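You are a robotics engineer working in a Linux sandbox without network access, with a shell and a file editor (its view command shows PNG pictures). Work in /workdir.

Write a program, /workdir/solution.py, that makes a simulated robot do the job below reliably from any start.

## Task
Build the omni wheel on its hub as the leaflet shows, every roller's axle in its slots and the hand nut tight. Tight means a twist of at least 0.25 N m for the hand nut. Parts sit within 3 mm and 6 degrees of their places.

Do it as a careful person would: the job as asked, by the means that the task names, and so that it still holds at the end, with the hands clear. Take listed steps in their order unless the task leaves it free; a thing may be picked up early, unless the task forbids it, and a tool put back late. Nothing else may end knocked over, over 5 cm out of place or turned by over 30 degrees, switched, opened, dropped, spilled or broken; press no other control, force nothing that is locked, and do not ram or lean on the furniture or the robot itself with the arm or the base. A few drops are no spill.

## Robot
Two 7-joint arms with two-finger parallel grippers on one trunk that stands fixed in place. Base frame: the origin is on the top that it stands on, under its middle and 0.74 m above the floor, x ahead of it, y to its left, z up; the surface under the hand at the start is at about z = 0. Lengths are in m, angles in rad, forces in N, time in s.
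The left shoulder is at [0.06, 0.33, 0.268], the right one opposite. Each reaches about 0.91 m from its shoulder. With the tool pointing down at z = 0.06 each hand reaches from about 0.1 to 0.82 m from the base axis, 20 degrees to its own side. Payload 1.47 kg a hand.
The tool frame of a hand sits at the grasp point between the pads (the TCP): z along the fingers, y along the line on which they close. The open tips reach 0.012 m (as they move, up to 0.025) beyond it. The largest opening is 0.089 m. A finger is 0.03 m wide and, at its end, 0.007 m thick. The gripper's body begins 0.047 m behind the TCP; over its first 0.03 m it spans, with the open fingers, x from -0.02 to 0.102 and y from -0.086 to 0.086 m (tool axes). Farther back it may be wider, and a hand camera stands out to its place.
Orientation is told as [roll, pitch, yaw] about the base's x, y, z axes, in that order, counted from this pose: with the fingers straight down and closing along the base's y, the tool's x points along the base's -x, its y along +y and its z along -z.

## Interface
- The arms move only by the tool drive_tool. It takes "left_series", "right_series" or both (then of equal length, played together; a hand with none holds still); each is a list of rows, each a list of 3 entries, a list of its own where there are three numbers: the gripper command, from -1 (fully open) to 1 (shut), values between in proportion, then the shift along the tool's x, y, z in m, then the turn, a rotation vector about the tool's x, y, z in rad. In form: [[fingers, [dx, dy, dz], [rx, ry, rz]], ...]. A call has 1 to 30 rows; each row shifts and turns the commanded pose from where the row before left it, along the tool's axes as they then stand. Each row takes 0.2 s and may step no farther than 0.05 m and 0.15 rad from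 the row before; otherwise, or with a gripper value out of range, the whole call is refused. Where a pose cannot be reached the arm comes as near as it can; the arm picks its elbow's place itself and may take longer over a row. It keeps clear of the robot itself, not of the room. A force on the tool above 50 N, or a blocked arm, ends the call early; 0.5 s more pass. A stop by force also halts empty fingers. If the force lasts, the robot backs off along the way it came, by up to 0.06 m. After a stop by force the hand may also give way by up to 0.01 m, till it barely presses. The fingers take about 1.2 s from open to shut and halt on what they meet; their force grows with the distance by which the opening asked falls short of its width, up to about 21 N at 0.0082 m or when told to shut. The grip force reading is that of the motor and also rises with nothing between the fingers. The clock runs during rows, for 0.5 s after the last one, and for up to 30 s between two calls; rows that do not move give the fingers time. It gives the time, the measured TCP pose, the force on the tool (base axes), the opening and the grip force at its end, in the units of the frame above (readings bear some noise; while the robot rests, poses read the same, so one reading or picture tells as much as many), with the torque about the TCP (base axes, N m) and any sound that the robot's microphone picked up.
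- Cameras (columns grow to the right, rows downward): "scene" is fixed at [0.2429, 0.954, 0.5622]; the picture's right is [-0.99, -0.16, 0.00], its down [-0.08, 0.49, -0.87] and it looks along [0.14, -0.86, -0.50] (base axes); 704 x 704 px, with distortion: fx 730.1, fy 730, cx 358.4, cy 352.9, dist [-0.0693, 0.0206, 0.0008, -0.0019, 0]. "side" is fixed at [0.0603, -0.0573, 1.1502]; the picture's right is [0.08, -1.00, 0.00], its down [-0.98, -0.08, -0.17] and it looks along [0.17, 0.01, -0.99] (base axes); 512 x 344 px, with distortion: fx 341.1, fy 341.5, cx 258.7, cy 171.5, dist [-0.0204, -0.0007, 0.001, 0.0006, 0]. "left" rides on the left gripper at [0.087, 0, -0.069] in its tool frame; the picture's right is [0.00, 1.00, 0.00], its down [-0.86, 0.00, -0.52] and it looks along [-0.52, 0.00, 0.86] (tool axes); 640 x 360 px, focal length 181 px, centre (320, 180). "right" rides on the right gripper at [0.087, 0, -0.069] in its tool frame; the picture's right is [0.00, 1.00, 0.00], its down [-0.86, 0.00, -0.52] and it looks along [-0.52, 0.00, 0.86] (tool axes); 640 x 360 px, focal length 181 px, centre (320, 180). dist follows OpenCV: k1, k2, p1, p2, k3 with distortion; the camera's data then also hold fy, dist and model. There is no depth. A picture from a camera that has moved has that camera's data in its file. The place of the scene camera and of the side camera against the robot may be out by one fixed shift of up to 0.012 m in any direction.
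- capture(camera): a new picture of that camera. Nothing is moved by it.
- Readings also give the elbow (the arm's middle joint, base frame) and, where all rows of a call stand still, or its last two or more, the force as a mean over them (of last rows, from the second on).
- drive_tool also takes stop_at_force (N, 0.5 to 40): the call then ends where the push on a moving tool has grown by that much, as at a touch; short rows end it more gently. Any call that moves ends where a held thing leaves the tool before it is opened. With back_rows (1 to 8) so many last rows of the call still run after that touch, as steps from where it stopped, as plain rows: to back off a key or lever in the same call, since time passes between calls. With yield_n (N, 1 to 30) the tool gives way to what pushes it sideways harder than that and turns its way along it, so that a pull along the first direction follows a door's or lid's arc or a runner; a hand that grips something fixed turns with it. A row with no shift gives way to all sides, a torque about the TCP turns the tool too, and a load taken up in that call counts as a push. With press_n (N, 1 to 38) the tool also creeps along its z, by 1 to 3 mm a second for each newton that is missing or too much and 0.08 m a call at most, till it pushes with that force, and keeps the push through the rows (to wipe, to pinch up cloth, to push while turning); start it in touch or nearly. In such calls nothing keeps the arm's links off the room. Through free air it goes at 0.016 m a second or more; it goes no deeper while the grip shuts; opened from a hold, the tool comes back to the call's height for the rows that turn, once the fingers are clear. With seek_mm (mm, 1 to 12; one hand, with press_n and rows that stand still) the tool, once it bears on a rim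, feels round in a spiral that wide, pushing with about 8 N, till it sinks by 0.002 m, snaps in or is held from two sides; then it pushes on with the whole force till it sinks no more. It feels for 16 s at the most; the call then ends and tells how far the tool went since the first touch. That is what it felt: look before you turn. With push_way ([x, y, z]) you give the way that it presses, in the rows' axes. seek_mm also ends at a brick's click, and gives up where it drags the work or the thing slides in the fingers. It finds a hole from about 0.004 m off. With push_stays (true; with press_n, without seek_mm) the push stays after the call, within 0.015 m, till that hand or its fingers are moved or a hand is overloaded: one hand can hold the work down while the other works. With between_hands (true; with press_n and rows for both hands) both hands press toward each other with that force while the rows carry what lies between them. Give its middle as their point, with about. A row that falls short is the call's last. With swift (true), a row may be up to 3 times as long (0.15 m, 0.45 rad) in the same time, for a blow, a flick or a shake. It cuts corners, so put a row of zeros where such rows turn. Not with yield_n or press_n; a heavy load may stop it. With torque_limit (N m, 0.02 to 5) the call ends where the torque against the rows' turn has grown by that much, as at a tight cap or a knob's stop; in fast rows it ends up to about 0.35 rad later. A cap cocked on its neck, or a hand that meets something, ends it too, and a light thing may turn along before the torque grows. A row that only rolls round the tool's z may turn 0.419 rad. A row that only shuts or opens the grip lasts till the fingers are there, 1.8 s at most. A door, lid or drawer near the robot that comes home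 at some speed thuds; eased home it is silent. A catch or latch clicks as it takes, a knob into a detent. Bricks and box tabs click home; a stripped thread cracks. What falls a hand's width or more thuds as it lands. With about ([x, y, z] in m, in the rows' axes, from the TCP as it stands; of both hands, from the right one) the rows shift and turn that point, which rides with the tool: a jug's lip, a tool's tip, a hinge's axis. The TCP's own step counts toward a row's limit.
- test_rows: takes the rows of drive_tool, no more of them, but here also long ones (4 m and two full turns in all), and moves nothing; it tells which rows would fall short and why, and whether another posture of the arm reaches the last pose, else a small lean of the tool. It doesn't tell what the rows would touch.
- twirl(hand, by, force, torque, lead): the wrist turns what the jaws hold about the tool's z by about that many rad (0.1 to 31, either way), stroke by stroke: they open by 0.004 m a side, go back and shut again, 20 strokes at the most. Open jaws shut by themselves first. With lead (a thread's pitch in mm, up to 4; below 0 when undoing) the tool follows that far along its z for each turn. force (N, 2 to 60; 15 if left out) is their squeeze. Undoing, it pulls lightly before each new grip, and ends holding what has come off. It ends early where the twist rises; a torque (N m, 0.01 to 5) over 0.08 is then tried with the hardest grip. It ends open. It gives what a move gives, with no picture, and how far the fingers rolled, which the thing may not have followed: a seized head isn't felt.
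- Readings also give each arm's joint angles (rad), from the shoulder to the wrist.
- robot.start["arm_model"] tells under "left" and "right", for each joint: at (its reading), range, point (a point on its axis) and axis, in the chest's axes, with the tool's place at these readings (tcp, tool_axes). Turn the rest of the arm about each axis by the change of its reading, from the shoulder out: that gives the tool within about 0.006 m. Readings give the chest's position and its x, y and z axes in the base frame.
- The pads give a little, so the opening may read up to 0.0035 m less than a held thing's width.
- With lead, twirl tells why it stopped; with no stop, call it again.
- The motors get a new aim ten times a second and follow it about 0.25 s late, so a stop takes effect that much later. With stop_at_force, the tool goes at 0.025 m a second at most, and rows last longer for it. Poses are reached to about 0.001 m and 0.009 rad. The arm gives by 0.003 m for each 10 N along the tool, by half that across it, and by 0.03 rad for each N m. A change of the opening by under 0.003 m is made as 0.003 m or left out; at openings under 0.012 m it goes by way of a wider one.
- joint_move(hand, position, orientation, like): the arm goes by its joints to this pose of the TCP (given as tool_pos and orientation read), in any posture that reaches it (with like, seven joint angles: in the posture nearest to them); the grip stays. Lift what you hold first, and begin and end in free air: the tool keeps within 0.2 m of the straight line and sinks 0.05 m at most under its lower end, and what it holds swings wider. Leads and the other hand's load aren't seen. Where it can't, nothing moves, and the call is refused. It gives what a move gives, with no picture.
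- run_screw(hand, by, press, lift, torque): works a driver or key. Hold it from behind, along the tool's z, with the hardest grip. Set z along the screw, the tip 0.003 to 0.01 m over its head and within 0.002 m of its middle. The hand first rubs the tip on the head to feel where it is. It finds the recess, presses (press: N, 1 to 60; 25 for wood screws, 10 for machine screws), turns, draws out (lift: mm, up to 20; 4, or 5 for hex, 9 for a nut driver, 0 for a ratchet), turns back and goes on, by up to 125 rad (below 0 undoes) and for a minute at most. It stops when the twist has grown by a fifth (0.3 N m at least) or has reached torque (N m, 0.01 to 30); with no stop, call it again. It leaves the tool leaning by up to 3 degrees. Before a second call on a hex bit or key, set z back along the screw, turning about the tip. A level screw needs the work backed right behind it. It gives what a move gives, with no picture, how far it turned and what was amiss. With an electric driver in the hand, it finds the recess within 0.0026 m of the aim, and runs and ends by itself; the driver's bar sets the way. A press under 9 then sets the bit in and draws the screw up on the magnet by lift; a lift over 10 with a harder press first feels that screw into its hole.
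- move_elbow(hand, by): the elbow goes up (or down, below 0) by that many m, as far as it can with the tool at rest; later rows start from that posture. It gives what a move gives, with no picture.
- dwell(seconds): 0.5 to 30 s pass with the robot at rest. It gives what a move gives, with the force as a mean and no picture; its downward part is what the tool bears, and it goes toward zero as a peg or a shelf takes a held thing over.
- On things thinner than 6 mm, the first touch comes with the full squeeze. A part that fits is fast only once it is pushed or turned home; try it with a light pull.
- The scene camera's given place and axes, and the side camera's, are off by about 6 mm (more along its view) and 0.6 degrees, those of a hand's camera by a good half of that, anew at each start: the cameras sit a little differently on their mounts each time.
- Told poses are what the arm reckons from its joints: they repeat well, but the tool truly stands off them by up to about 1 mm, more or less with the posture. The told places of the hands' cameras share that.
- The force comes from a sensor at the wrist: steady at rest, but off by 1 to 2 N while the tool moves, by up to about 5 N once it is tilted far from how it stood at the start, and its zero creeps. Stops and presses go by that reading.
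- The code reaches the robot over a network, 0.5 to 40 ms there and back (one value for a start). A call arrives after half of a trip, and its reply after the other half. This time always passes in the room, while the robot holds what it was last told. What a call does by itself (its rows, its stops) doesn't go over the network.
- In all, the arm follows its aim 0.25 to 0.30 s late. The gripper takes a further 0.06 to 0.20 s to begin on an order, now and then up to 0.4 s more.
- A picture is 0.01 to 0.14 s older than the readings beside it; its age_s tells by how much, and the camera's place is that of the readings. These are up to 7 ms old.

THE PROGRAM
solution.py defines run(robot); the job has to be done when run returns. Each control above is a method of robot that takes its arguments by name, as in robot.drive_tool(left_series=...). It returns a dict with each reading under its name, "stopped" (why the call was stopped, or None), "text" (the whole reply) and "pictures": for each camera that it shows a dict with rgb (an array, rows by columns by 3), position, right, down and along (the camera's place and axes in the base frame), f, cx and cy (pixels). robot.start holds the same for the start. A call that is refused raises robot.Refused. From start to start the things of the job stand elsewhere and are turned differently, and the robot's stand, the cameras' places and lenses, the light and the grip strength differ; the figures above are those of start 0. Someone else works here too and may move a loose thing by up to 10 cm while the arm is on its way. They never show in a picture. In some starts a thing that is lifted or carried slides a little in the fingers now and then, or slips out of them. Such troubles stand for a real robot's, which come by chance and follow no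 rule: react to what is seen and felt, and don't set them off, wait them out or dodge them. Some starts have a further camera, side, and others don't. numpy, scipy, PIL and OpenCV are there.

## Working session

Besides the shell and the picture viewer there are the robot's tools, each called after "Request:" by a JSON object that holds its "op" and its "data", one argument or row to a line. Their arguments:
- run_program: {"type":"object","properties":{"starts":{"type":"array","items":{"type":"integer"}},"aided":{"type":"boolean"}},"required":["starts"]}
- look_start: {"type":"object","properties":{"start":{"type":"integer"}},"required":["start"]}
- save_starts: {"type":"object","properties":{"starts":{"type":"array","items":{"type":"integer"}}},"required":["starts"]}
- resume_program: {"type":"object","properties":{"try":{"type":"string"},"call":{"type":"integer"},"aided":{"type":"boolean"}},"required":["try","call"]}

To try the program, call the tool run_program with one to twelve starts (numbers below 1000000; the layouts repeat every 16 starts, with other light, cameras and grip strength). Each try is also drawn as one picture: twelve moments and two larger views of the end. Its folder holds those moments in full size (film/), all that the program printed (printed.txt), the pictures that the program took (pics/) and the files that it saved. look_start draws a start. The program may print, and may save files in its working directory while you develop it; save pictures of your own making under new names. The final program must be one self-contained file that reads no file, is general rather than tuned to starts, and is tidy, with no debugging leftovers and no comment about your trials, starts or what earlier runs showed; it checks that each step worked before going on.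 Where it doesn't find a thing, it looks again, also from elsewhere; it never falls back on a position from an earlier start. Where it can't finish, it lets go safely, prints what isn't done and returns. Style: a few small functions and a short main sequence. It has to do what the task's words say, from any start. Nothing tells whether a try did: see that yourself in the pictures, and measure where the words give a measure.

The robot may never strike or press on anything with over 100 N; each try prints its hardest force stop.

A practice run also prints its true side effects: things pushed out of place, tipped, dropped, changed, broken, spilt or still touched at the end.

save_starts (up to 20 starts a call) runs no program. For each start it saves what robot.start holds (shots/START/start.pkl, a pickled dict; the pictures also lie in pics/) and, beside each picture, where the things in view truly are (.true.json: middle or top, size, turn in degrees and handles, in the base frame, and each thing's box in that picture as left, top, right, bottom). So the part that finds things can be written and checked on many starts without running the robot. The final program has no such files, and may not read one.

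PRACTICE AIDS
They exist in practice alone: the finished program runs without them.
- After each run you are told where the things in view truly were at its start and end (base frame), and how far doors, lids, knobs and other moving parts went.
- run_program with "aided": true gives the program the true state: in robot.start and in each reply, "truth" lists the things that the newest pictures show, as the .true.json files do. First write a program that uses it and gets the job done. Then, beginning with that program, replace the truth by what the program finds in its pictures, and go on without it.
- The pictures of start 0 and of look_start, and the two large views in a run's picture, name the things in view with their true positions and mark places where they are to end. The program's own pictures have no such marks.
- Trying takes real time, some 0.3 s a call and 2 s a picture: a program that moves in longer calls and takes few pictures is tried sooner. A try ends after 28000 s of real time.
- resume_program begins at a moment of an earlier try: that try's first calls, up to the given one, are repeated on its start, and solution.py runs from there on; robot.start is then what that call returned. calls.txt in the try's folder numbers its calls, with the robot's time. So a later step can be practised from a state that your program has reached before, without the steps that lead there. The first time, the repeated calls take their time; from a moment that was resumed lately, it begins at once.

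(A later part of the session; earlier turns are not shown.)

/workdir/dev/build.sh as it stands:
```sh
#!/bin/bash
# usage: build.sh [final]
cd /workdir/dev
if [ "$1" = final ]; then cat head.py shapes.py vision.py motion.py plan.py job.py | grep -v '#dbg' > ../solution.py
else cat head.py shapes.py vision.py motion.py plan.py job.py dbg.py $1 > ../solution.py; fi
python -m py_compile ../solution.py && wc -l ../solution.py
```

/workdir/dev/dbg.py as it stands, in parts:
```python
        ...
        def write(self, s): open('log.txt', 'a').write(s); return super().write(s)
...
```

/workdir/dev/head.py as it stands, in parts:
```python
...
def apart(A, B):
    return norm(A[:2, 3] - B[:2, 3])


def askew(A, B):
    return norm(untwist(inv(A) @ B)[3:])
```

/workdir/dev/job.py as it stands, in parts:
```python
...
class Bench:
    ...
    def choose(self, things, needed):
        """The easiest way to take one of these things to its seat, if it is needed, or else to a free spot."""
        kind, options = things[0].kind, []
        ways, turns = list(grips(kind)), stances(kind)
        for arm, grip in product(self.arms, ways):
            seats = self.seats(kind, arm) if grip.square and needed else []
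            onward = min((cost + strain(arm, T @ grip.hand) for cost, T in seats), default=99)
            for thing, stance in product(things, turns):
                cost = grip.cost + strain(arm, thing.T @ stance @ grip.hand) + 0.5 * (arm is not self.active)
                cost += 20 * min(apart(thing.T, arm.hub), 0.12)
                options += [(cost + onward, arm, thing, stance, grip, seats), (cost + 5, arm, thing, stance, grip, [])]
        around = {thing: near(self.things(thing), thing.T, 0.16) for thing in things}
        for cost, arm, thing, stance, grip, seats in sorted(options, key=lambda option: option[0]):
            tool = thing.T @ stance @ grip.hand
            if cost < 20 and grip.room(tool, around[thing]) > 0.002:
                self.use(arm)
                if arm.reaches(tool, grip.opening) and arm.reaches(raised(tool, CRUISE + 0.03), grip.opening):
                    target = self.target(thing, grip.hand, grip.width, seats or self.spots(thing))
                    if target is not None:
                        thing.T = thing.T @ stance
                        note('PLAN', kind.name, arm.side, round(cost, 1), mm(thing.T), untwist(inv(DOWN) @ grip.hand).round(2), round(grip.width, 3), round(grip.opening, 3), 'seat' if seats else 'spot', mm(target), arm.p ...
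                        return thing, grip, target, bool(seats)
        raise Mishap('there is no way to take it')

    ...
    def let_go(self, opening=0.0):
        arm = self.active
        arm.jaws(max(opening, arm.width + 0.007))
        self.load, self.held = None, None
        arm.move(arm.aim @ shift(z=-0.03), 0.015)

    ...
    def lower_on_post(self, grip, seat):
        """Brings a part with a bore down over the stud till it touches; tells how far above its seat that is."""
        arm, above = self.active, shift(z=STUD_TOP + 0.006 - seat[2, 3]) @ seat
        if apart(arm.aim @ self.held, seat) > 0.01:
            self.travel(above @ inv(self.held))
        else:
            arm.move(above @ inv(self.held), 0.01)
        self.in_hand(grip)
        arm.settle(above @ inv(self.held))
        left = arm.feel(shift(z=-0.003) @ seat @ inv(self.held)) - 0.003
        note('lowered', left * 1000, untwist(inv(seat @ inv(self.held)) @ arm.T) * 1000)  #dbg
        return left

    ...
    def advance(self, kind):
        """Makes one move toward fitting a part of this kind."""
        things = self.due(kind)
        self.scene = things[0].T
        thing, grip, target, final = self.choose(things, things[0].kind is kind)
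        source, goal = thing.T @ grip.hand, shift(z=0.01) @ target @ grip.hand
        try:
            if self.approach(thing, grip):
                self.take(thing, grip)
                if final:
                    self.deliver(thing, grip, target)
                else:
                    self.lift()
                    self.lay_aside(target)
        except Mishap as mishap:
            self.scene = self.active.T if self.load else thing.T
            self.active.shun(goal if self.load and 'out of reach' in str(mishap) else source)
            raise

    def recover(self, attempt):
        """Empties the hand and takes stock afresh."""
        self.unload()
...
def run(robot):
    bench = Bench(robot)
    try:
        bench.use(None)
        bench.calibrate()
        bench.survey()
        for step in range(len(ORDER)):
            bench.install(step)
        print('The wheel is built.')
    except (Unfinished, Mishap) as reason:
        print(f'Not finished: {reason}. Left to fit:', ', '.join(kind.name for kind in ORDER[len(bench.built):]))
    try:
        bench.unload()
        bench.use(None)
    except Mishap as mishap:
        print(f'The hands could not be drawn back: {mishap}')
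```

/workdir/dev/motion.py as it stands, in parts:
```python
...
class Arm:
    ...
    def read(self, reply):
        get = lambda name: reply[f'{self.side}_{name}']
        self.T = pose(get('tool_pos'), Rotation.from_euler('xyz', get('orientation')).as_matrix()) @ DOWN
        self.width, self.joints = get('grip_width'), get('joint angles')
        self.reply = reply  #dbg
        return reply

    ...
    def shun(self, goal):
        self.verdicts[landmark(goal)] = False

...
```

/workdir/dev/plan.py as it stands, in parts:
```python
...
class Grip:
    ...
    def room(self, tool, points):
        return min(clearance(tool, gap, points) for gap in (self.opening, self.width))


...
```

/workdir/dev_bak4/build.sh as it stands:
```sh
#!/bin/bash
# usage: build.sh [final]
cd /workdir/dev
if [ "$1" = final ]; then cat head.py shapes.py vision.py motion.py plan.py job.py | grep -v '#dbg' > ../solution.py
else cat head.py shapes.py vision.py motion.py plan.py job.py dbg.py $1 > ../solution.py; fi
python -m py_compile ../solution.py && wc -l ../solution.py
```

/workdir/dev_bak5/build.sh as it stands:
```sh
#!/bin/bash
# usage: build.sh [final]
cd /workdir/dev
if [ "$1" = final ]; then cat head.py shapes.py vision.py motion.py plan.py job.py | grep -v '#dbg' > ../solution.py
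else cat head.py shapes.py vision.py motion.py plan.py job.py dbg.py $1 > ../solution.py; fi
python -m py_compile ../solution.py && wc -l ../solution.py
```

```bash
cd /workdir; cat dev/vision.py; cat dev/dbg.py dev/x3.py
```

```text
# ---------------------------------------------------------------- seeing

TABLE = np.mgrid[0:0.52:0.01, -0.6:0.6:0.01, 0:1].reshape(3, 1, -1).transpose(1, 2, 0)


class View:
    """A picture of a hand's camera, with its colours taken against those of the table."""

    def __init__(self, picture, arm):
        self.arm, self.tool = arm, arm.T
        self.raw, self.width = picture['rgb'], arm.width  #dbg
        self.told = pose(picture['position'], np.array([picture[k] for k in ('right', 'down', 'along')]).T)
        self.f, self.centre = picture['f'], np.array([picture['cx'], picture['cy']]) - 0.5
        rgb = cv2.GaussianBlur(picture['rgb'].astype(np.float32), (0, 0), 0.6) + 4
        self.free = np.pad(np.ones(np.subtract(rgb.shape[:2], 6), np.float32), 3)
        self.depth = np.full_like(self.free, 9.0)
        for b, side in product(hand_boxes(arm.width)[:-1], (1, -1)):
            self.hide(carry(arm.T, list(product(b[:2], side * b[2:4], b[4:]))))
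        uv = self.project(TABLE)
        self.rgb = rgb / np.median(sample(rgb, uv)[sample(self.free, uv) > 0.99], axis=0)
        log = np.log(self.rgb)
        self.tones = np.dstack([log.mean(axis=2), log[..., 0] - log[..., 1], log[..., 1] - log[..., 2]])

    @property
    def T(self):
        return self.told @ self.arm.mount

    def project(self, points):
        q = carry(inv(self.T), points)
        return np.where(q[..., 2:] > 1e-3, q[..., :2] / np.maximum(q[..., 2:], 1e-3) * self.f + self.centre, -1e3)

    def hide(self, points, sparing=None):
        """Takes what these points cover out of the picture, unless they cover the place to be spared."""
        uv = self.project(points[carry(inv(self.T), points)[:, 2] > 0.005])
        if len(uv) > 2:
            hull = cv2.convexHull(np.round(uv).astype(np.int32))
            if sparing is None or cv2.pointPolygonTest(hull, tuple(self.project(sparing)), True) < -3:
                cv2.fillConvexPoly(self.free, hull, 0)
                cv2.polylines(self.free, [hull], True, 0, 4)

    def past(self, things, alike):
        """This view without what the things stand in front of, and without those of them that are of these kinds."""
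        view = copy(self)
        for thing in things:
            depth, points = np.full_like(self.depth, 9.0), thing.points()
            u, v = np.clip(np.round(self.project(points)), 0, np.subtract(depth.shape[::-1], 1)).astype(int).T
            np.minimum.at(depth, (v, u), norm(points - self.T[:3, 3], axis=1))
            depth = cv2.morphologyEx(cv2.erode(depth, np.ones((3, 3))), cv2.MORPH_OPEN, np.ones((7, 7)))
            view.free = np.where(depth < view.depth, self.free * (thing.kind not in alike), view.free)
            view.depth = np.minimum(view.depth, depth)
        return view

    def sees(self, points):
        uv = self.project(points)
        return sample(self.free, uv) * (sample(self.depth, uv) > norm(points - self.T[:3, 3], axis=2) - 0.008)

    def shows(self, colour):
        low, high = np.float32(colour)
        within = np.minimum(self.tones - low, high - self.tones) / np.float32([0.15, 0.08, 0.1])
        return np.clip(within.min(axis=2) + 0.5, 0, 1)


def sample(image, uv, mode=cv2.INTER_LINEAR):
    return cv2.remap(image, uv.astype(np.float32), None, mode)


def worth(view, points):
    """How much a view tells about these places: near, steep views tell most."""
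    ray = view.T[:3, 3] - points
    return view.sees(points) * ray[..., 2] ** 4 / norm(ray, axis=2) ** 6


def from_above(views, colours, grid):
    """For each colour, the share of the views that show it at the grid's points."""
    shares, total = 0.0, 0.01
    for view in views:
        uv, weight = view.project(grid), worth(view, grid)
        shares = shares + weight * np.array([sample(view.shows(colour), uv) for colour in colours])
        total = total + weight
    return np.float32(shares / total)


def match(kind, yaw, own, wood, step):
    """For each cell, how well the footprint there is filled with the kind's colour and set off from the table."""
    n = int(norm(kind.footprint, axis=1).max() / step) + 8
    corners = kind.footprint @ turn([0, 0, yaw])[:2, :2].T / step + n
    inside = cv2.fillPoly(np.zeros((2 * n + 1,) * 2, np.uint8), [np.int32(corners[:, ::-1] * 16)], 1, shift=4)
    band = abs(cv2.distanceTransform(1 - inside, cv2.DIST_L2, 5) - 3.1) < 2
    mean = lambda image, area: cv2.filter2D(image, -1, np.float32(area / area.sum()), borderType=cv2.BORDER_CONSTANT)
    return mean(own, inside) - mean(own - 0.15 * wood, band)


def candidates(kind, views, known=(), centre=(0.33, 0.0), half=(0.34, 0.7), step=0.002):
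    """Scores and poses, best first, at which the kind may lie, off the known things."""
    corner = np.subtract(centre, half)
    x, y = np.mgrid[0:2 * half[0]:step, 0:2 * half[1]:step] + corner[:, None, None]
    own, wood = from_above(views, (kind.colour, WOOD), np.dstack([x, y, np.full_like(x, kind.level)]))
    yaws = np.arange(-0.2, 0.2, 0.02) if kind is LEAFLET else np.arange(0, kind.period or 0.1, pi / 24)
    scores = [match(kind, yaw, own, wood, step) for yaw in yaws]
    best, which = np.max(scores, axis=0), np.argmax(scores, axis=0)
    for thing in known:
        cells = np.int32((thing.points()[:, :2] - corner) / step)
        cv2.fillConvexPoly(best, cv2.convexHull(cells[:, ::-1].copy()), 0)
    peaks = np.argwhere((best >= cv2.dilate(best, np.ones((11, 11)))) & (best > 0.28))
    found = [(best[i, j], flat(x[i, j], y[i, j], kind.rest, yaws[which[i, j]])) for i, j in peaks]
    return sorted(found, key=lambda pair: -pair[0])


def outline(kind, T, view):
    """Points of the thing that make edges in the picture, and the edges' outward normals there."""
    if kind is ROLLER:
        P = carry(T, BARREL)
        uv = view.project(P)
        hull = cv2.convexHull(uv.astype(np.float32), returnPoints=False)[:, 0]
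        if len(hull) < 3:
            return P[:1], np.array([[1.0, 0.0]])
        points, ahead = resample(np.c_[uv, P][np.r_[hull, hull[0]]], 80, 2)
        return points[:, 2:], ahead[:, ::-1] * (1, -1)
    P = carry(T, kind.rim[:, :3])
    foot = P - kind.rim[:, 6:] * T[:3, 2]
    uv = view.project(P)
    ahead = view.project(P + 1e-4 * kind.rim[:, 3:6] @ T[:3, :3].T) - uv
    n = ahead[:, ::-1] * (-1, 1) / np.maximum(norm(ahead, axis=1), 1e-9)[:, None]
    wall = np.sum((view.project(foot) - uv) * n, axis=1)
    distinct = (wall < 0.7) | (wall > 3) & (kind is not NUT)
    return np.vstack([P[distinct], foot[wall > 3]]), np.vstack([n[distinct], n[wall > 3]])


def measure(kind, T, view, span):
    """How many pixels the nearest edge lies outside each point of the outline, and how clear that edge is."""
    P, n = outline(kind, T, view)
    uv = view.project(P)
    steps = np.arange(-span - 0.75, span + 0.76, 0.25)
    across = uv[:, None] + steps[:, None] * n[:, None]
    profile = sample(view.rgb, across, cv2.INTER_CUBIC)
    change = profile[:, :-4] - profile[:, 4:]
    slope = change @ kind.tint if kind.tint else 0.6 * norm(change, axis=2)
    peaks = slope[:, 1:-1] * (slope[:, 1:-1] >= np.maximum(slope[:, :-2], slope[:, 2:]))
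    k = np.argmax(peaks * np.exp(-0.5 * (steps[3:-3] / span) ** 2), axis=1)
    rows = np.arange(len(k))
    a, b, c = (slope[rows, k + j] for j in range(3))
    offset = steps[3:-3][k] + 0.125 * (a - c) / np.minimum(a - 2 * b + c, -1e-6)
    seen = (view.sees(P[None])[0] > 0.99) | (kind is FINGERS)
    return P[seen], n[seen], offset[seen], np.clip(peaks[rows, k] / 0.06 - 0.25, 0, 1)[seen]


def misfits(kind, T, frame, view, span):
    """For each edge point its offset, its clarity, and how it moves with the frame and with the camera."""
    P, n, offset, clarity = measure(kind, T, view, span)
    q = carry(inv(view.T), P)
    g = view.f / q[:, 2:] * np.c_[n, -np.sum(n * q[:, :2], axis=1) / q[:, 2]]
    h = g @ view.T[:3, :3].T @ frame[:3, :3] * (kind is not FINGERS)
    return np.c_[offset, clarity, h, np.cross(carry(inv(frame), P), h), -g, -np.cross(q, g)]


def fit(kind, T, views, slack, axes=None, spans=(5, 3, 2, 1.5, 1.5), calibrating=False):
    """Lays the outline on the pictures' edges. Gives the pose and the share of the outline that has an edge.

    The slack tells how far the thing may be shifted along and turned about its own axes, or the given ones.
    When calibrating, the camera's place on its hand is corrected as well, with the help of the open fingers."""
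    prior, moved = np.diag(1 / np.square(np.r_[slack, np.full(6, 0.003 * calibrating)] + 1e-9)), np.zeros(12)
    for span in spans:
        frame = T if axes is None else pose(T[:3, 3], axes[:3, :3])
        rows = [misfits(kind, T, frame, view, span) for view in views]
        rows += [misfits(FINGERS, view.tool, frame, view, span) for view in views if calibrating]
        rows, step = np.vstack(rows), np.zeros(12)
        if len(rows) < 12:
            return T, 0.0
        offset, clarity, J = rows[:, 0], rows[:, 1], rows[:, 2:]
        for _ in range(6):
            weighted = J.T * 4 * clarity / (1 + ((offset - J @ step) / (0.3 * span)) ** 2)
            step = np.linalg.solve(weighted @ J + prior, weighted @ offset - prior @ moved)
        moved += step
        T = frame @ twist(step[:6]) @ inv(frame) @ T
        views[0].arm.mount = views[0].arm.mount @ twist(step[6:])
    return T, np.mean(clarity * (abs(offset - J @ step) < 0.8))


def support(kind, T, view):
    """The share of the outline that has an edge in this view, give or take the camera's error."""
    return fit(kind, T, [view], (0.0005, 0.0005, 0.0005, 0, 0, 0), spans=(2, 1.5))[1]


def tidied(kind, T):
    """The pose without a roller's roll, and flat on the table if it is nearly so."""
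    if kind is ROLLER:
        T = flat(*T[:3, 3], heading(T)) @ spin(y=-np.arcsin(T[2, 0]))
    sunk, level = kind.rest - T[2, 3], T[2, 2] > np.cos(0.03 if kind in (LOWER, DOUBLE, TOP) else 0.08)
    return flat(*T[:2, 3], kind.rest, heading(T)) if sunk > 0.0015 or sunk > -0.0012 and level else T


def refine(kind, T, views):
    """Fits a thing that lies about at T in the views that show it best."""
    views = sorted(views, key=lambda view: -worth(view, T[None, None, :3, 3])[0, 0])[:4]
    roll, margin = (0.0, 0.05) if kind is ROLLER else (0.1, 0.15)
    slide = lambda T: fit(kind, T, views, (0.006, 0.006, 0, 0, 0, 0.3), spin(z=heading(T)))
    slid, lifted = slide(T), (T, 0.0)
    for _ in range(4):
        lifted = fit(kind, lifted[0], views, (0.006, 0.006, 0.005, roll, 0.12, 0.3), spin(z=heading(lifted[0])))
        if max(slid[1], lifted[1]) > 0.65:
            break
    return slide(tidied(kind, lifted[0])) if lifted[1] > slid[1] + margin else slid


def find(kind, views, known=(), count=1, **region):
    """The clearest things of this kind, as many as count at the most."""
    rated, things = [], []
    for score, T in candidates(kind, views, known, **region)[:count + 4]:
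        fits = [refine(kind, T @ spin(z=yaw), views) for yaw in {0, kind.period / 2} if kind not in (LEAFLET, BALL)]
        T, share = max(fits, key=lambda pair: pair[1], default=(T, 1.0))
        rated.append((score * share, Thing(kind, T)))
    for rating, thing in sorted(rated, key=lambda pair: -pair[0]):
        if rating > 0.27 and all(apart(thing.T, other.T) > 0.02 for other in things):
            things.append(thing)
    note('find', kind.name, [(round(float(r), 2), mm(t.T)) for r, t in sorted(rated, key=lambda pair: -pair[0])[:count + 1]])  #dbg
    return things[:count]


def coloured_room(kind, views, known, corner, step):
    """For each cell of a block of room, how surely it shows the kind's colour and lies over the known things."""
    cells = np.mgrid[:100, :100, :50].transpose(1, 2, 3, 0)
    room = from_above(views, [kind.colour], corner + step * cells.reshape(100, -1, 3)).reshape(100, 100, 50) ** 2
    floor = np.zeros((100, 100), np.float32)
    points = np.vstack([thing.points() + 0.009 * UP * (thing.kind is kind) for thing in known])
    i, j, k = np.clip(np.round((points - corner) / step), 0, 99).astype(int).T
    np.maximum.at(floor, (i, j), k)
    floor = cv2.morphologyEx(floor, cv2.MORPH_CLOSE, np.ones((3, 3)))
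    return np.pad((room * (cells[..., 2] >= floor[..., None]))[1:-1, 1:-1, 1:-1], 1)


def climb(rate, places, random):
    """Lets poses at these places wander toward higher ratings; gives the best that lie apart."""
    jitter = lambda size: random.normal(0, size, places.shape)
    turns = turn(jitter(0.3)) @ turn(jitter(pi) * UP)
    scores, best = rate(places, turns), []
    for size in np.geomspace(1, 0.1, 200):
        trial = places + jitter(0.01 * size), turn(jitter(0.25 * size)) @ turns
        rated = rate(*trial)
        better = (rated > scores) & (trial[1][:, 2, 2] > 0.6)
        places[better], turns[better], scores[better] = trial[0][better], trial[1][better], rated[better]
    for i in np.argsort(-scores):
        if all(norm(places[i] - T[:3, 3]) > 0.004 for T in best):
            best.append(pose(places[i], turns[i]))
    return best[:16]


def hunt(kind, views, known, centre, guesses=(), step=0.003):
    """The pose of a thing of this kind that rests anyhow on the table or on known things near the centre, if any."""
    corner, random = np.r_[centre - 50 * step, -step], np.random.default_rng(0)
    views = [view.past(known, ALIKE.get(kind, ())) for view in views]
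    room = coloured_room(kind, views, known, corner, step)
    border, ahead = resample(np.vstack([kind.footprint, kind.footprint[:1]]), 60)
    halo = np.c_[border + 0.006 * ahead[:, ::-1] * (1, -1), np.full(60, kind.level - kind.rest)]
    probes = np.vstack([halo, random.permutation(kind.solid)[:120]])
    props = cKDTree(np.vstack([thing.points() for thing in known]))

    def filling(places, turns):
        points = probes @ turns.transpose(0, 2, 1) + places[:, None]
        values = map_coordinates(room, np.moveaxis(points - corner, 2, 0) / step, order=1)
        return values[:, 60:].mean(axis=1) - 0.7 * values[:, :60].mean(axis=1)

    weight = np.float64(room.ravel()) ** 3 + 1e-12
    cells = np.c_[np.unravel_index(random.choice(room.size, 400, p=weight / weight.sum()), room.shape)]
    fits = []
    for T in [*guesses, *climb(filling, corner + step * cells, random)]:
        for _ in range(2):
            T, share = fit(kind, T, views, (0.005, 0.005, 0.005, 0.15, 0.15, 0.15))
        points = carry(T, kind.solid)
        resting = T[2, 3] > kind.rest - 0.005 and min(points[:, 2].min(), props.query(points)[0].min()) < 0.02
        fits.append((resting * share * filling(T[None, :3, 3], T[None, :3, :3])[0], T))
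    rating, T = max(fits, key=lambda pair: pair[0])
    note('hunt', kind.name, rating, mm(T), T[:3, 2])  #dbg
    show(views[-1], [(kind, T)], 'hunt')  #dbg
    return tidied(kind, T) if rating > 0.15 else None

import os, time, pickle
np.set_printoptions(suppress=True, precision=2, linewidth=220)
_shown = [0]
def note(*a): print(*[(round(float(x), 4) if isinstance(x, (float, np.floating)) else x) for x in a], flush=True)
def mm(T): return '(%.1f %.1f %.1f y%.0f)' % (*(T[:3, 3] * 1000), np.degrees(heading(T)))
def show(view, things, tag, k=3, half=110):
    im = (255 * (view.raw[..., ::-1] / 255.) ** .7).astype(np.uint8); im[view.free < .5] = (im[view.free < .5] * .8 + [0, 30, 0]).astype(np.uint8)
    UV = [view.project(outline(kd, T, view)[0]) for kd, T in things]
    if things[0][0] in (ROLLER, WASHER, NUT): k, half = 5, 66
    m = np.clip(np.median(np.vstack(UV), 0).astype(int), 0, [640, 360])
    im = cv2.copyMakeBorder(im, 400, 400, 400, 400, 0)[m[1] + 400 - half:m[1] + 400 + half, m[0] + 400 - half:m[0] + 400 + half]
    im = cv2.resize(im, None, fx=k, fy=k, interpolation=cv2.INTER_CUBIC)
    for uv, c in zip(UV, [(0, 0, 255), (0, 255, 255), (255, 0, 255), (255, 255, 0)] * 5):
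        for q in (uv - m + half + .5) * k - .5:
            if abs(q).max() < 5000: cv2.circle(im, tuple((q * 16).astype(int)), 18, c, -1, cv2.LINE_AA, 4)
    _shown[0] += 1; name = f'{_shown[0]:03d}_{tag}'
    cv2.putText(im, name, (5, 20), 0, .7, (255, 255, 255), 2); os.makedirs('ov', exist_ok=True); cv2.imwrite(f'ov/{name}.jpg', im)
    pickle.dump(dict(rgb=view.raw, told=view.told, f=view.f, centre=view.centre, tool=view.tool, width=view.width, mount=view.arm.mount, things=[(kd.name, T) for kd, T in things]), open(f'ov/{name}.pkl', 'wb'))
_run = run
def run(robot):
    import sys, io, contextlib
    class Tee(io.StringIO):
        def write(self, s): open('log.txt', 'a').write(s); return super().write(s)
    out = Tee()
    try:
        with contextlib.redirect_stdout(out): _run(robot)
    finally:
        for l in out.getvalue().splitlines():
            if l.split(' ')[0] not in ('test', 'find', 'again', 'grasp', 'in', 'spider', 'lowered', 'sought', 'check', 'PLAN', 'calib', 'stopped', 'twirl', 'hunt'): print(l[:150])
# sabotage: drop parts on the way, then let the program go on
_deliver = Bench.deliver
_rng = [None]; _count = Counter()
def _drop(bench, thing, grip, seat):
    robot, arm = bench.robot, bench.active
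    if _rng[0] is None: _rng[0] = np.random.default_rng(int(robot.start['pictures']['left']['rgb'].sum()))
    rng = _rng[0]
    if len(bench.built) == 2 and not _count['tip'] and rng.random() < .35:
        _count['tip'] = 1; _deliver(bench, thing, grip, seat)
        tools = [bench.spider().T @ spin(z=pi / 4 + k * pi / 2) @ shift(.052, 0, .009 + .0244) @ spin(z=y) @ DOWN for k in range(4) for y in (0, pi)]
        tool = min(tools, key=lambda T: strain(arm, T) + 9 * (carry(T, [.1, 0, 0]) - T[:3, 3]) @ (arm.hub - T)[:3, 3] * 100)
        arm.jaws(0.0); bench.travel(shift(z=.03) @ tool); left = arm.feel(shift(z=-.012) @ tool, 5); arm.move(shift(z=.06) @ tool)
        print('TIP', round(left * 1000 - 12), [(t['name'][:6], t['centre'][2]) for t in robot.capture(camera=arm.side)['truth'] if norm(np.subtract(t['centre'][:2], arm.hub[:2, 3])) < .06])
        return
    if _count[len(bench.built)] or rng.random() > {ROLLER: .2, WASHER: .6}.get(thing.kind, .4): return _deliver(bench, thing, grip, seat)
    _count[len(bench.built)] += 1
    bench.lift()
    if thing.kind is ROLLER:
        deck = bench.spider().points()[:, 2].max()
        goal = pose([*arm.hub[:2, 3], deck + 0.135], (seat @ inv(bench.held))[:3, :3])
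    else:
        goal = shift(z=STUD_TOP + 0.006 - seat[2, 3]) @ seat @ inv(bench.held)
    path = arm.route(goal)
    near_ = [k for k, T in enumerate(path) if apart(T, goal) < .07 and k > 1]
    k = int(rng.choice(near_))
    arm.follow(path[:k + 1]); arm.jaws(0.0888); robot.dwell(seconds=1.5); arm.jaws(0.0)
    r = robot.capture(camera=arm.side)
    tr = {(t['name'], tuple(np.round(t['centre'], 3))) for t in r.get('truth') or [] if thing.kind.name in t['name']}
    tr = [np.subtract(c, [*arm.hub[:2, 3], 0]) for n, c in tr if all(norm(np.subtract(c[:2], t.T[:2, 3])) > .006 or abs(c[2] - t.T[2, 3]) > .004 for t in bench.things(thing) if t.kind is thing.kind)]
    raise Mishap(f'DROP {len(bench.built)} off {apart(arm.T, arm.hub) * 1000:.0f} z {arm.T[2, 3] * 1000:.0f} -> {[(round(norm(c[:2]) * 1000), round(c[2] * 1000)) for c in tr]}')
Bench.deliver = _drop
```

```bash
cd /workdir; ls runs | tail -12; cat dev/lg; wc -l runs/027_start18/log.txt; dev/lg 027_start18 | grep -v '^test' | tail -90 | cut -c1-190
```

```text
026_start26
027_start16
027_start18
027_start20
027_start21
027_start24
027_start27
027_start28
027_start29
027_start30
027_start31
set026.pkl
#!/bin/bash
grep -v '^test\|^find\|force on the tool changed' /workdir/runs/$1/log.txt | sed 's/  */ /g; s/\[ /[/g' | cut -c1-${4:-150} | sed -n ${2:-1},${3:-999}p
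344 runs/027_start18/log.txt
again (239.1 -35.4 14.5 y30) [-0.06 0.14 -0.04 -0. -0.5 -1.61] 0.7209
grasp 0.058 0.0581 (244.8 -45.0 27.3 y-60) [0.08 0.22 0. ]
in hand [0.46 -0. -0.32] [-11.23 1.19 -18.16] 0.86 0.0581
spider [-0.17 0.42 0. 0. 0. -6.84] 0.8396
lowered -0.0615 [0.14 -0.01 0.06 -1.74 -3. -3.09]
check 0.0516 0.7376 [0.7, 0.0, 0.3] 572.2
check 0.0439 0.8506 [0.5, -0.2, 0.4] 574.6
PLAN roller right 6.2 (112.7 -227.9 14.5 y-145) [0. 0. -0.02 0. 0. -1.57] 0.058 0.072 seat (261.9 17.4 68.2 y135) [0.12 1.15 0.03 2.11 -0.37 -0.26 0. 
again (114.9 -229.1 14.5 y-145) [-1.17 2.11 -1.02 0. 1.25 2.59] 1.0
again (114.9 -229.1 14.5 y-145) [0. -0.03 0.01 -0. -0.63 -1.29] 0.0436
PLAN roller left 5.7 (135.5 -207.2 14.5 y-138) [0. 0. -0.02 0. 0. -1.57] 0.058 0.072 seat (261.9 17.4 68.2 y-45) [0.54 -1.44 0.03 0.59 -0.34 -0.3 0. ]
again (145.1 -207.9 14.5 y-145) [-6.75 6.25 -3.02 -0. -50.8 -105.16] 0.0744
PLAN roller left 2.9 (163.7 -166.4 14.5 y-137) [0. 0. -0.02 0. 0. -1.57] 0.058 0.072 seat (261.9 17.4 68.2 y-45) [0.51 -1.37 0.03 0.55 -0.11 -0.1 0. ]
again (163.3 -166.1 14.5 y-137) [0.17 -0.53 0.08 0. -0.11 -0.7 ] 1.0
again (163.3 -166.1 14.5 y-137) [-0.05 -0.04 0.01 -0. 0.04 0.27] 0.9796
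grasp 0.058 0.0581 (162.0 -164.3 30.2 y133) [0.33 0.09 0.31]
in hand [-0.17 0. -0.79] [19.19 -0.83 29.55] 0.85 0.0581
spider [-0.68 0.14 -0. -0. 0. -8.06] 0.8465
lowered 0.1385 [-0.44 0.01 -0.14 -1.66 0.01 -4.76]
check 0.0516 1.1376 [-0.1, -0.3, 0.3] 623.3
check 0.0439 1.7506 [-0.1, -0.3, 0.4] 625.7
PLAN top spider left 2.4 (439.0 414.9 1.6 y170) [0. 0. -0.03 0. 0. 0. ] 0.043 0.057 seat (294.4 50.7 71.2 y-0) [0.39 0.22 0.03 2.75 0.01 -0.01 0. ] [0
again (438.4 414.7 1.6 y171) [0.58 0.3 0.01 -0.03 -0.05 5.79] 0.9989
again (438.4 414.6 1.6 y170) [-0.03 0.09 0. 0.01 0.02 -2.73] 0.883
grasp 0.0426 0.0439 (438.3 414.1 31.1 y-10) [0.06 -0.34 0.2 ]
in hand [0.87 0. 1.74] [-26.1 -2.98 -3.52] 0.51 0.0439
lowered 7.2673 [-0.82 -0.21 -7.26 -1.15 -0.73 -2.38]
stopped stopped in row 2 (left hand): it sank and bears again, or is held from two sides; the commanded pose is now th (295.3 49.0 102.6 y-180) [-0.2,
sought [-1.2 -1.71 -2.16 -6.16 1.29 -7.37]
PLAN washer left 2.4 (419.6 35.4 -0.0 y124) [0. 0. -0.03 0. 0. 0. ] 0.036 0.05 seat (294.4 50.7 86.2 y150) [0.46 -0.69 0.03 2.84 0. 0. -0. ] [0.36 -0.
again (419.6 35.0 -0.0 y124) [-0.35 0.26 -0. 0. 0. 10.24] 1.0
again (419.8 35.0 -0.0 y128) [-0.08 -0.2 -0. -0. -0. 68.04] 0.8628
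grasp 0.0359 0.0355 (420.2 34.8 25.9 y-52) [0.37 -0.22 -0.02]
washer: DROP 11 off 1 z 160 -> [(1, 91)]
hunt washer 0.4349 (295.2 50.5 86.5 y156) [0.05 -0. 1. ]
PLAN hand nut left 2.9 (550.1 199.8 -0.0 y24) [0. 0. -0.03 0. 0. -1.05] 0.035 0.049 seat (294.4 50.7 95.2 y-0) [0.51 -0.26 0.03 1.73 0. -0. 0. ] [0.36
again (549.9 199.3 -0.0 y24) [-0.33 -0.32 0. 0. -0. -5.79] 1.0
again (549.9 199.2 -0.0 y24) [-0.11 -0.07 -0. -0. 0. 1.1 ] 1.0
grasp 0.0349 0.0341 (549.6 199.1 28.9 y-96) [-0.26 -0.14 0.42]
hand nut: DROP 12 off 1 z 138 -> [(1, 111)]
PLAN hand nut right 2.4 (419.1 41.4 -0.0 y60) [0. 0. -0.03 0. 0. -1.05] 0.035 0.049 seat (295.2 50.7 95.2 y-120) [0.52 0.8 0.03 5. 0. -0. 0. ] [0.45 1
again (420.4 40.4 -0.0 y60) [-0.22 -1.59 0. 0. -0. -2.02] 1.0
again (420.2 40.2 -0.0 y60) [-0.3 0.04 -0. -0. 0. 5.34] 0.928
grasp 0.0349 0.0341 (420.1 40.2 28.8 y-60) [-0.12 0.02 0.32]
in hand [-0.05 0. 0.58] [11.21 0.09 5.3 ] 0.76 0.0341
lowered 15.1 [0.43 0.12 -15.1 2. 0.01 2.18]
twirl 4 the grip shut on nothing 3.665 (296.3 51.4 140.3 y91) 0.0 867.3
check (295.4 51.4 108.5 y-153) 0.1732
hand nut: it fell off the stud
hunt hand nut 0.4409 (312.1 82.4 90.2 y-58) [0.18 0.28 0.94]
PLAN hand nut right 1.2 (312.1 82.4 90.2 y179) [0. 0. -0.03 0. 0. -1.05] 0.035 0.049 seat (295.2 50.7 95.2 y-120) [0.49 1.02 0.12 3.11 -0.29 0.18 0. ]
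again (312.0 82.0 90.2 y180) [0.1 0.39 -0.14 3.14 4.94 16.44] 0.8438
again (312.0 81.9 90.2 y-180) [-0.02 0.06 -0.01 1.06 1.66 5.53] 0.0
hand nut: it is not where it was
hunt hand nut 0.5046 (312.4 82.3 90.9 y-121) [0.16 0.28 0.94]
PLAN hand nut right 1.2 (312.4 82.3 90.9 y-121) [0. 0. -0.03 0. 0. -1.05] 0.035 0.049 seat (295.2 50.7 95.2 y-120) [0.49 1.02 0.12 2.08 -0.29 0.17 0. 
again (311.7 82.5 90.9 y-123) [0.16 -0.69 -0.05 -13.34 -0.15 -38.48] 0.9583
again (311.4 82.8 90.9 y-126) [-0.08 -0.48 0.03 -18.33 -0.2 -52.9 ] 0.9167
hand nut: the fingers met something
hunt hand nut 0.5114 (312.0 82.7 90.2 y-120) [0.18 0.25 0.95]
PLAN hand nut right 1.2 (312.0 82.7 90.2 y121) [0. 0. -0.03 0. 0. -1.05] 0.035 0.049 seat (295.2 50.7 95.2 y-120) [0.49 1.02 0.12 4.17 -0.26 0.18 0. ]
again (311.4 83.0 92.5 y124) [0.28 1.05 2.07 19.62 -18.59 72.74] 0.8633
again (311.6 83.0 92.5 y126) [-0.14 -0.22 0.06 -2.41 7.9 24.25] 0.0
hand nut: it is not where it was
hunt hand nut 0.4991 (312.1 82.9 90.0 y-120) [0.16 0.24 0.96]
PLAN hand nut right 1.2 (312.1 82.9 90.0 y-120) [0. 0. -0.03 0. 0. -1.05] 0.035 0.049 seat (295.2 50.7 95.2 y-120) [0.49 1.02 0.12 2.08 -0.24 0.16 0. 
again (312.1 82.5 90.0 y-122) [0.37 0.22 -0.11 -8. 0.49 -26.87] 0.9524
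again (311.3 82.5 90.0 y-127) [0.38 -0.68 -0.13 -25.74 1.58 -86.52] 0.9082
hand nut: the fingers met something
hunt hand nut 0.5042 (312.4 82.8 90.1 y-120) [0.15 0.23 0.96]
PLAN hand nut right 1.1 (312.4 82.8 90.1 y179) [0. 0. -0.03 0. 0. -1.05] 0.035 0.049 seat (295.2 50.7 95.2 y-120) [0.49 1.02 0.12 3.12 -0.23 0.15 0. ]
again (311.7 84.6 93.2 y175) [1.17 -1.01 3.24 -15.22 -89.13 -43.24] 0.8978
again (311.9 84.8 93.2 y176) [-0.15 -0.2 0.08 4.06 3.91 16.94] 0.0
hand nut: it is not where it was
hunt hand nut 0.4898 (312.4 82.7 90.0 y-120) [0.15 0.25 0.96]
PLAN hand nut right 1.2 (312.4 82.7 90.0 y-59) [0. 0. -0.03 0. 0. -1.05] 0.035 0.049 seat (295.2 50.7 95.2 y-120) [0.49 1.02 0.12 1.03 -0.25 0.16 0. ]
again (312.0 82.8 90.0 y-61) [-0.31 -0.38 -0.06 -3.98 7.42 -27.81] 0.8571
again (312.1 82.6 90.0 y-60) [0.3 0.06 -0.03 2.23 -4.17 15.62] 0.9235
hand nut: the fingers met something
hunt hand nut 0.4627 (312.0 82.3 90.4 y-119) [0.18 0.28 0.94]
PLAN hand nut right 1.2 (312.0 82.3 90.4 y122) [0. 0. -0.03 0. 0. -1.05] 0.035 0.049 seat (295.2 50.7 95.2 y-120) [0.49 1.02 0.12 4.16 -0.28 0.19 0. ]
again (311.7 81.3 90.4 y122) [-0.69 0.68 -0.32 -0.67 1.37 4.36] 0.823
again (311.4 81.6 90.4 y119) [0.39 0.13 0.02 8.02 -16.4 -52.15] 0.0
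hand nut: it is not where it was
hunt hand nut 0.5337 (312.1 82.5 90.0 y121) [0.15 0.25 0.96]
PLAN hand nut right 1.2 (312.1 82.5 90.0 y121) [0. 0. -0.03 0. 0. -1.05] 0.035 0.049 seat (295.2 50.7 95.2 y-120) [0.49 1.02 0.12 4.16 -0.25 0.15 0. ]
again (312.4 82.4 90.0 y121) [-0.29 -0.19 0.01 1.13 -2.1 -7.81] 0.7188
again (312.6 82.5 90.0 y123) [0.04 -0.2 0.06 -4.12 7.64 28.48] 0.0
hand nut: it is not where it was
Not finished: the hand nut could not be fitted. Left to fit: hand nut
```

```bash
cd /workdir; ls runs/027_start18 | head; grep -n 'DROP 12' -A14 runs/027_start18/log.txt | cut -c1-260; grep -h 'stopped' runs/02[3-4]*/log.txt | grep -v 'force on the tool changed\|it sank' | cut -c1-200 | head -20
```

```text
calls.txt
film
film.png
log.txt
ov
pics
printed.txt
solution.py
238:hand nut: DROP 12 off 1 z 138 -> [(1, 111)]
239-test left (420.0 39.8 38.4 y-120) [ 0.46 -0.68  0.04  1.73  0.    0.   -0.  ] every row is in reach
240-stopped stopped in row 10 (left hand): the force on the tool changed by as much as was asked; the commanded pose now l (420.0 39.5 38.7 y-120) [0.4, -0.7, 1.7] 0.0341
241-find leaflet []
242-find hand nut [(0.85, '(419.1 41.4 -0.0 y-0)')]
243-test right (419.1 41.4 28.5 y-60) [ 0.52  0.8   0.03  5.    0.   -0.    0.  ] every row is in reach
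244-test right (419.1 41.4 190.0 y-60) [ 0.52  0.8   0.19  5.    0.   -0.    0.  ] every row is in reach
245-test right (295.2 50.7 133.7 y120) [ 0.45  1.02  0.13  2.07 -0.    0.    0.  ] every row is in reach
246-PLAN hand nut right 2.4 (419.1 41.4 -0.0 y60) [ 0.    0.   -0.03  0.    0.   -1.05] 0.035 0.049 seat (295.2 50.7 95.2 y-120) [ 0.52  0.8   0.03  5.    0.   -0.    0.  ] [ 0.45  1.02  0.12  2.07 -0.    0.    0.  ] 817.7
247-test right (389.4 93.5 190.0 y-60) [ 0.54  0.91  0.19  5.1   0.   -0.    0.  ] every row is in reach
248-again (420.4 40.4 -0.0 y60) [-0.22 -1.59  0.    0.   -0.   -2.02] 1.0
249-again (420.2 40.2 -0.0 y60) [-0.3   0.04 -0.   -0.    0.    5.34] 0.928
250-grasp 0.0349 0.0341 (420.1 40.2 28.8 y-60) [-0.12  0.02  0.32]
251-in hand [-0.05  0.    0.58] [11.21  0.09  5.3 ] 0.76 0.0341
252-stopped stopped in row 3 (right hand): the force on the tool changed by as much as was asked; the commanded pose now l (295.3 51.0 139.1 y119) [-0.4, 0.0, 1.3] 0.0341
stopped stopped in row 8 (left hand): the held thing left the tool; the commanded pose is now the measured one (198.7 -68.2 166.1 y-84) [0.0, 0.0, 0.1] 0.016
roller: stopped in row 8 (left hand): the held thing left the tool; the commanded pose is now the measured one
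stopped stopped in row 6 (left hand): the held thing left the tool; the commanded pose is now the measured one (461.0 342.4 159.5 y-89) [0.0, 0.4, -0.7] 0.0252
top spider: stopped in row 6 (left hand): the held thing left the tool; the commanded pose is now the measured one
stopped right hand out of reach, approached as far as the arm can (170.9 143.1 193.6 y-137) [0.0, 0.5, 0.2] 0.0719
stopped right hand out of reach, approached as far as the arm can (148.2 150.6 191.9 y-37) [0.2, 0.7, 0.0] 0.0719
stopped stopped in row 6 (left hand): the held thing left the tool; the commanded pose is now the measured one (445.3 235.6 159.1 y-148) [-0.3, -0.1, -1.6] 0.0
washer: stopped in row 6 (left hand): the held thing left the tool; the commanded pose is now the measured one
stopped stopped in row 15 (right hand): the held thing left the tool; the commanded pose is now the measured one (417.8 -0.1 160.0 y5) [0.4, 0.6, 0.5] 0.0
hand nut: stopped in row 15 (right hand): the held thing left the tool; the commanded pose is now the measured one
stopped stopped in row 12 (left hand): the held thing left the tool; the commanded pose is now the measured one (295.4 -48.9 132.2 y-180) [-0.4, 0.0, -0.1] 0.0403
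lower spider: stopped in row 12 (left hand): the held thing left the tool; the commanded pose is now the measured one
stopped left hand out of reach, approached as far as the arm can (135.1 -230.2 42.0 y-5) [0.5, 0.1, -0.2] 0.072
stopped right hand out of reach, approached as far as the arm can (183.3 181.6 190.2 y-51) [0.5, 0.1, 0.1] 0.072
stopped stopped in row 6 (left hand): the held thing left the tool; the commanded pose is now the measured one (368.8 125.8 159.8 y-119) [0.3, -0.2, 0.0] 0.0245
lower spider: stopped in row 6 (left hand): the held thing left the tool; the commanded pose is now the measured one
stopped stopped in row 4 (right hand): the held thing left the tool; the commanded pose is now the measured one (187.1 -38.3 160.0 y79) [-0.5, -0.2, -0.1] 0.0095
roller: stopped in row 4 (right hand): the held thing left the tool; the commanded pose is now the measured one
```

```bash
cd /workdir; wc -l runs/027_start18/calls.txt; grep -n 'dwell' runs/027_start18/calls.txt | cut -c1-200; n=$(grep -n 'dwell' runs/027_start18/calls.txt | tail -1 | cut -d: -f1); sed -n "$((n-3)),$((n+14))p" runs/027_start18/calls.txt | cut -c1-260
```

```text
1303 runs/027_start18/calls.txt
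113:113 125.3 s dwell
329:329 388.4 s dwell
598:598 680.1 s dwell
678:678 774.2 s dwell
675 767.3 s drive_tool
676 770.4 s drive_tool
677 772.1 s drive_tool
678 774.2 s dwell
679 775.9 s drive_tool
680 775.9 s capture
681 776.7 s drive_tool
682 776.8 s test_rows
683 779.0 s drive_tool
684 781.5 s drive_tool
685 782.5 s drive_tool
686 783.4 s drive_tool
687 784.8 s drive_tool
688 786.1 s drive_tool
689 788.6 s joint_move
690 789.4 s drive_tool
691 789.4 s capture
692 790.1 s drive_tool
```

```bash
cd /workdir; cp -r dev dev_bak6; python - <<'E'
import re
p='dev/job.py'; s=open(p).read()
def rep(a,b):
    global s
    assert s.count(a)==1,(a,s.count(a)); s=s.replace(a,b)
rep("if cost < 20 and grip.room(tool, around[thing]) > 0.002:","if cost < 20 and tool[2, 2] < -0.6 and grip.room(tool, around[thing]) > 0.002:")
rep("""        if apart(arm.aim @ self.held, seat) > 0.01:
""","""        if apart(arm.aim @ self.held, seat) > 0.01 or askew(arm.aim @ self.held, seat) > 0.2:
""")
rep("""            self.active.shun(goal if self.load and 'out of reach' in str(mishap) else source)
            raise
""","""            self.active.shun(goal if self.load and 'out of reach' in str(mishap) else source)
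            if 'left the tool' in str(mishap):
                self.let_go()
            raise
""")
rep("""            except Mishap as mishap:
                print(f'{kind.name}: {mishap}')""","""            except (Mishap, self.robot.Refused) as mishap:
                print(f'{kind.name}: {mishap}')""")
rep("except (Unfinished, Mishap) as reason:","except (Unfinished, Mishap, robot.Refused) as reason:")
rep("""    except Mishap as mishap:
        print(f'The hands""","""    except (Mishap, robot.Refused) as mishap:
        print(f'The hands""")
open(p,'w').write(s)
p='dev/x3.py'; s=open(p).read()
rep("f'DROP {","f'left the tool DROP {")
open(p,'w').write(s)
E
dev/build.sh
```

```text
1244 ../solution.py
```

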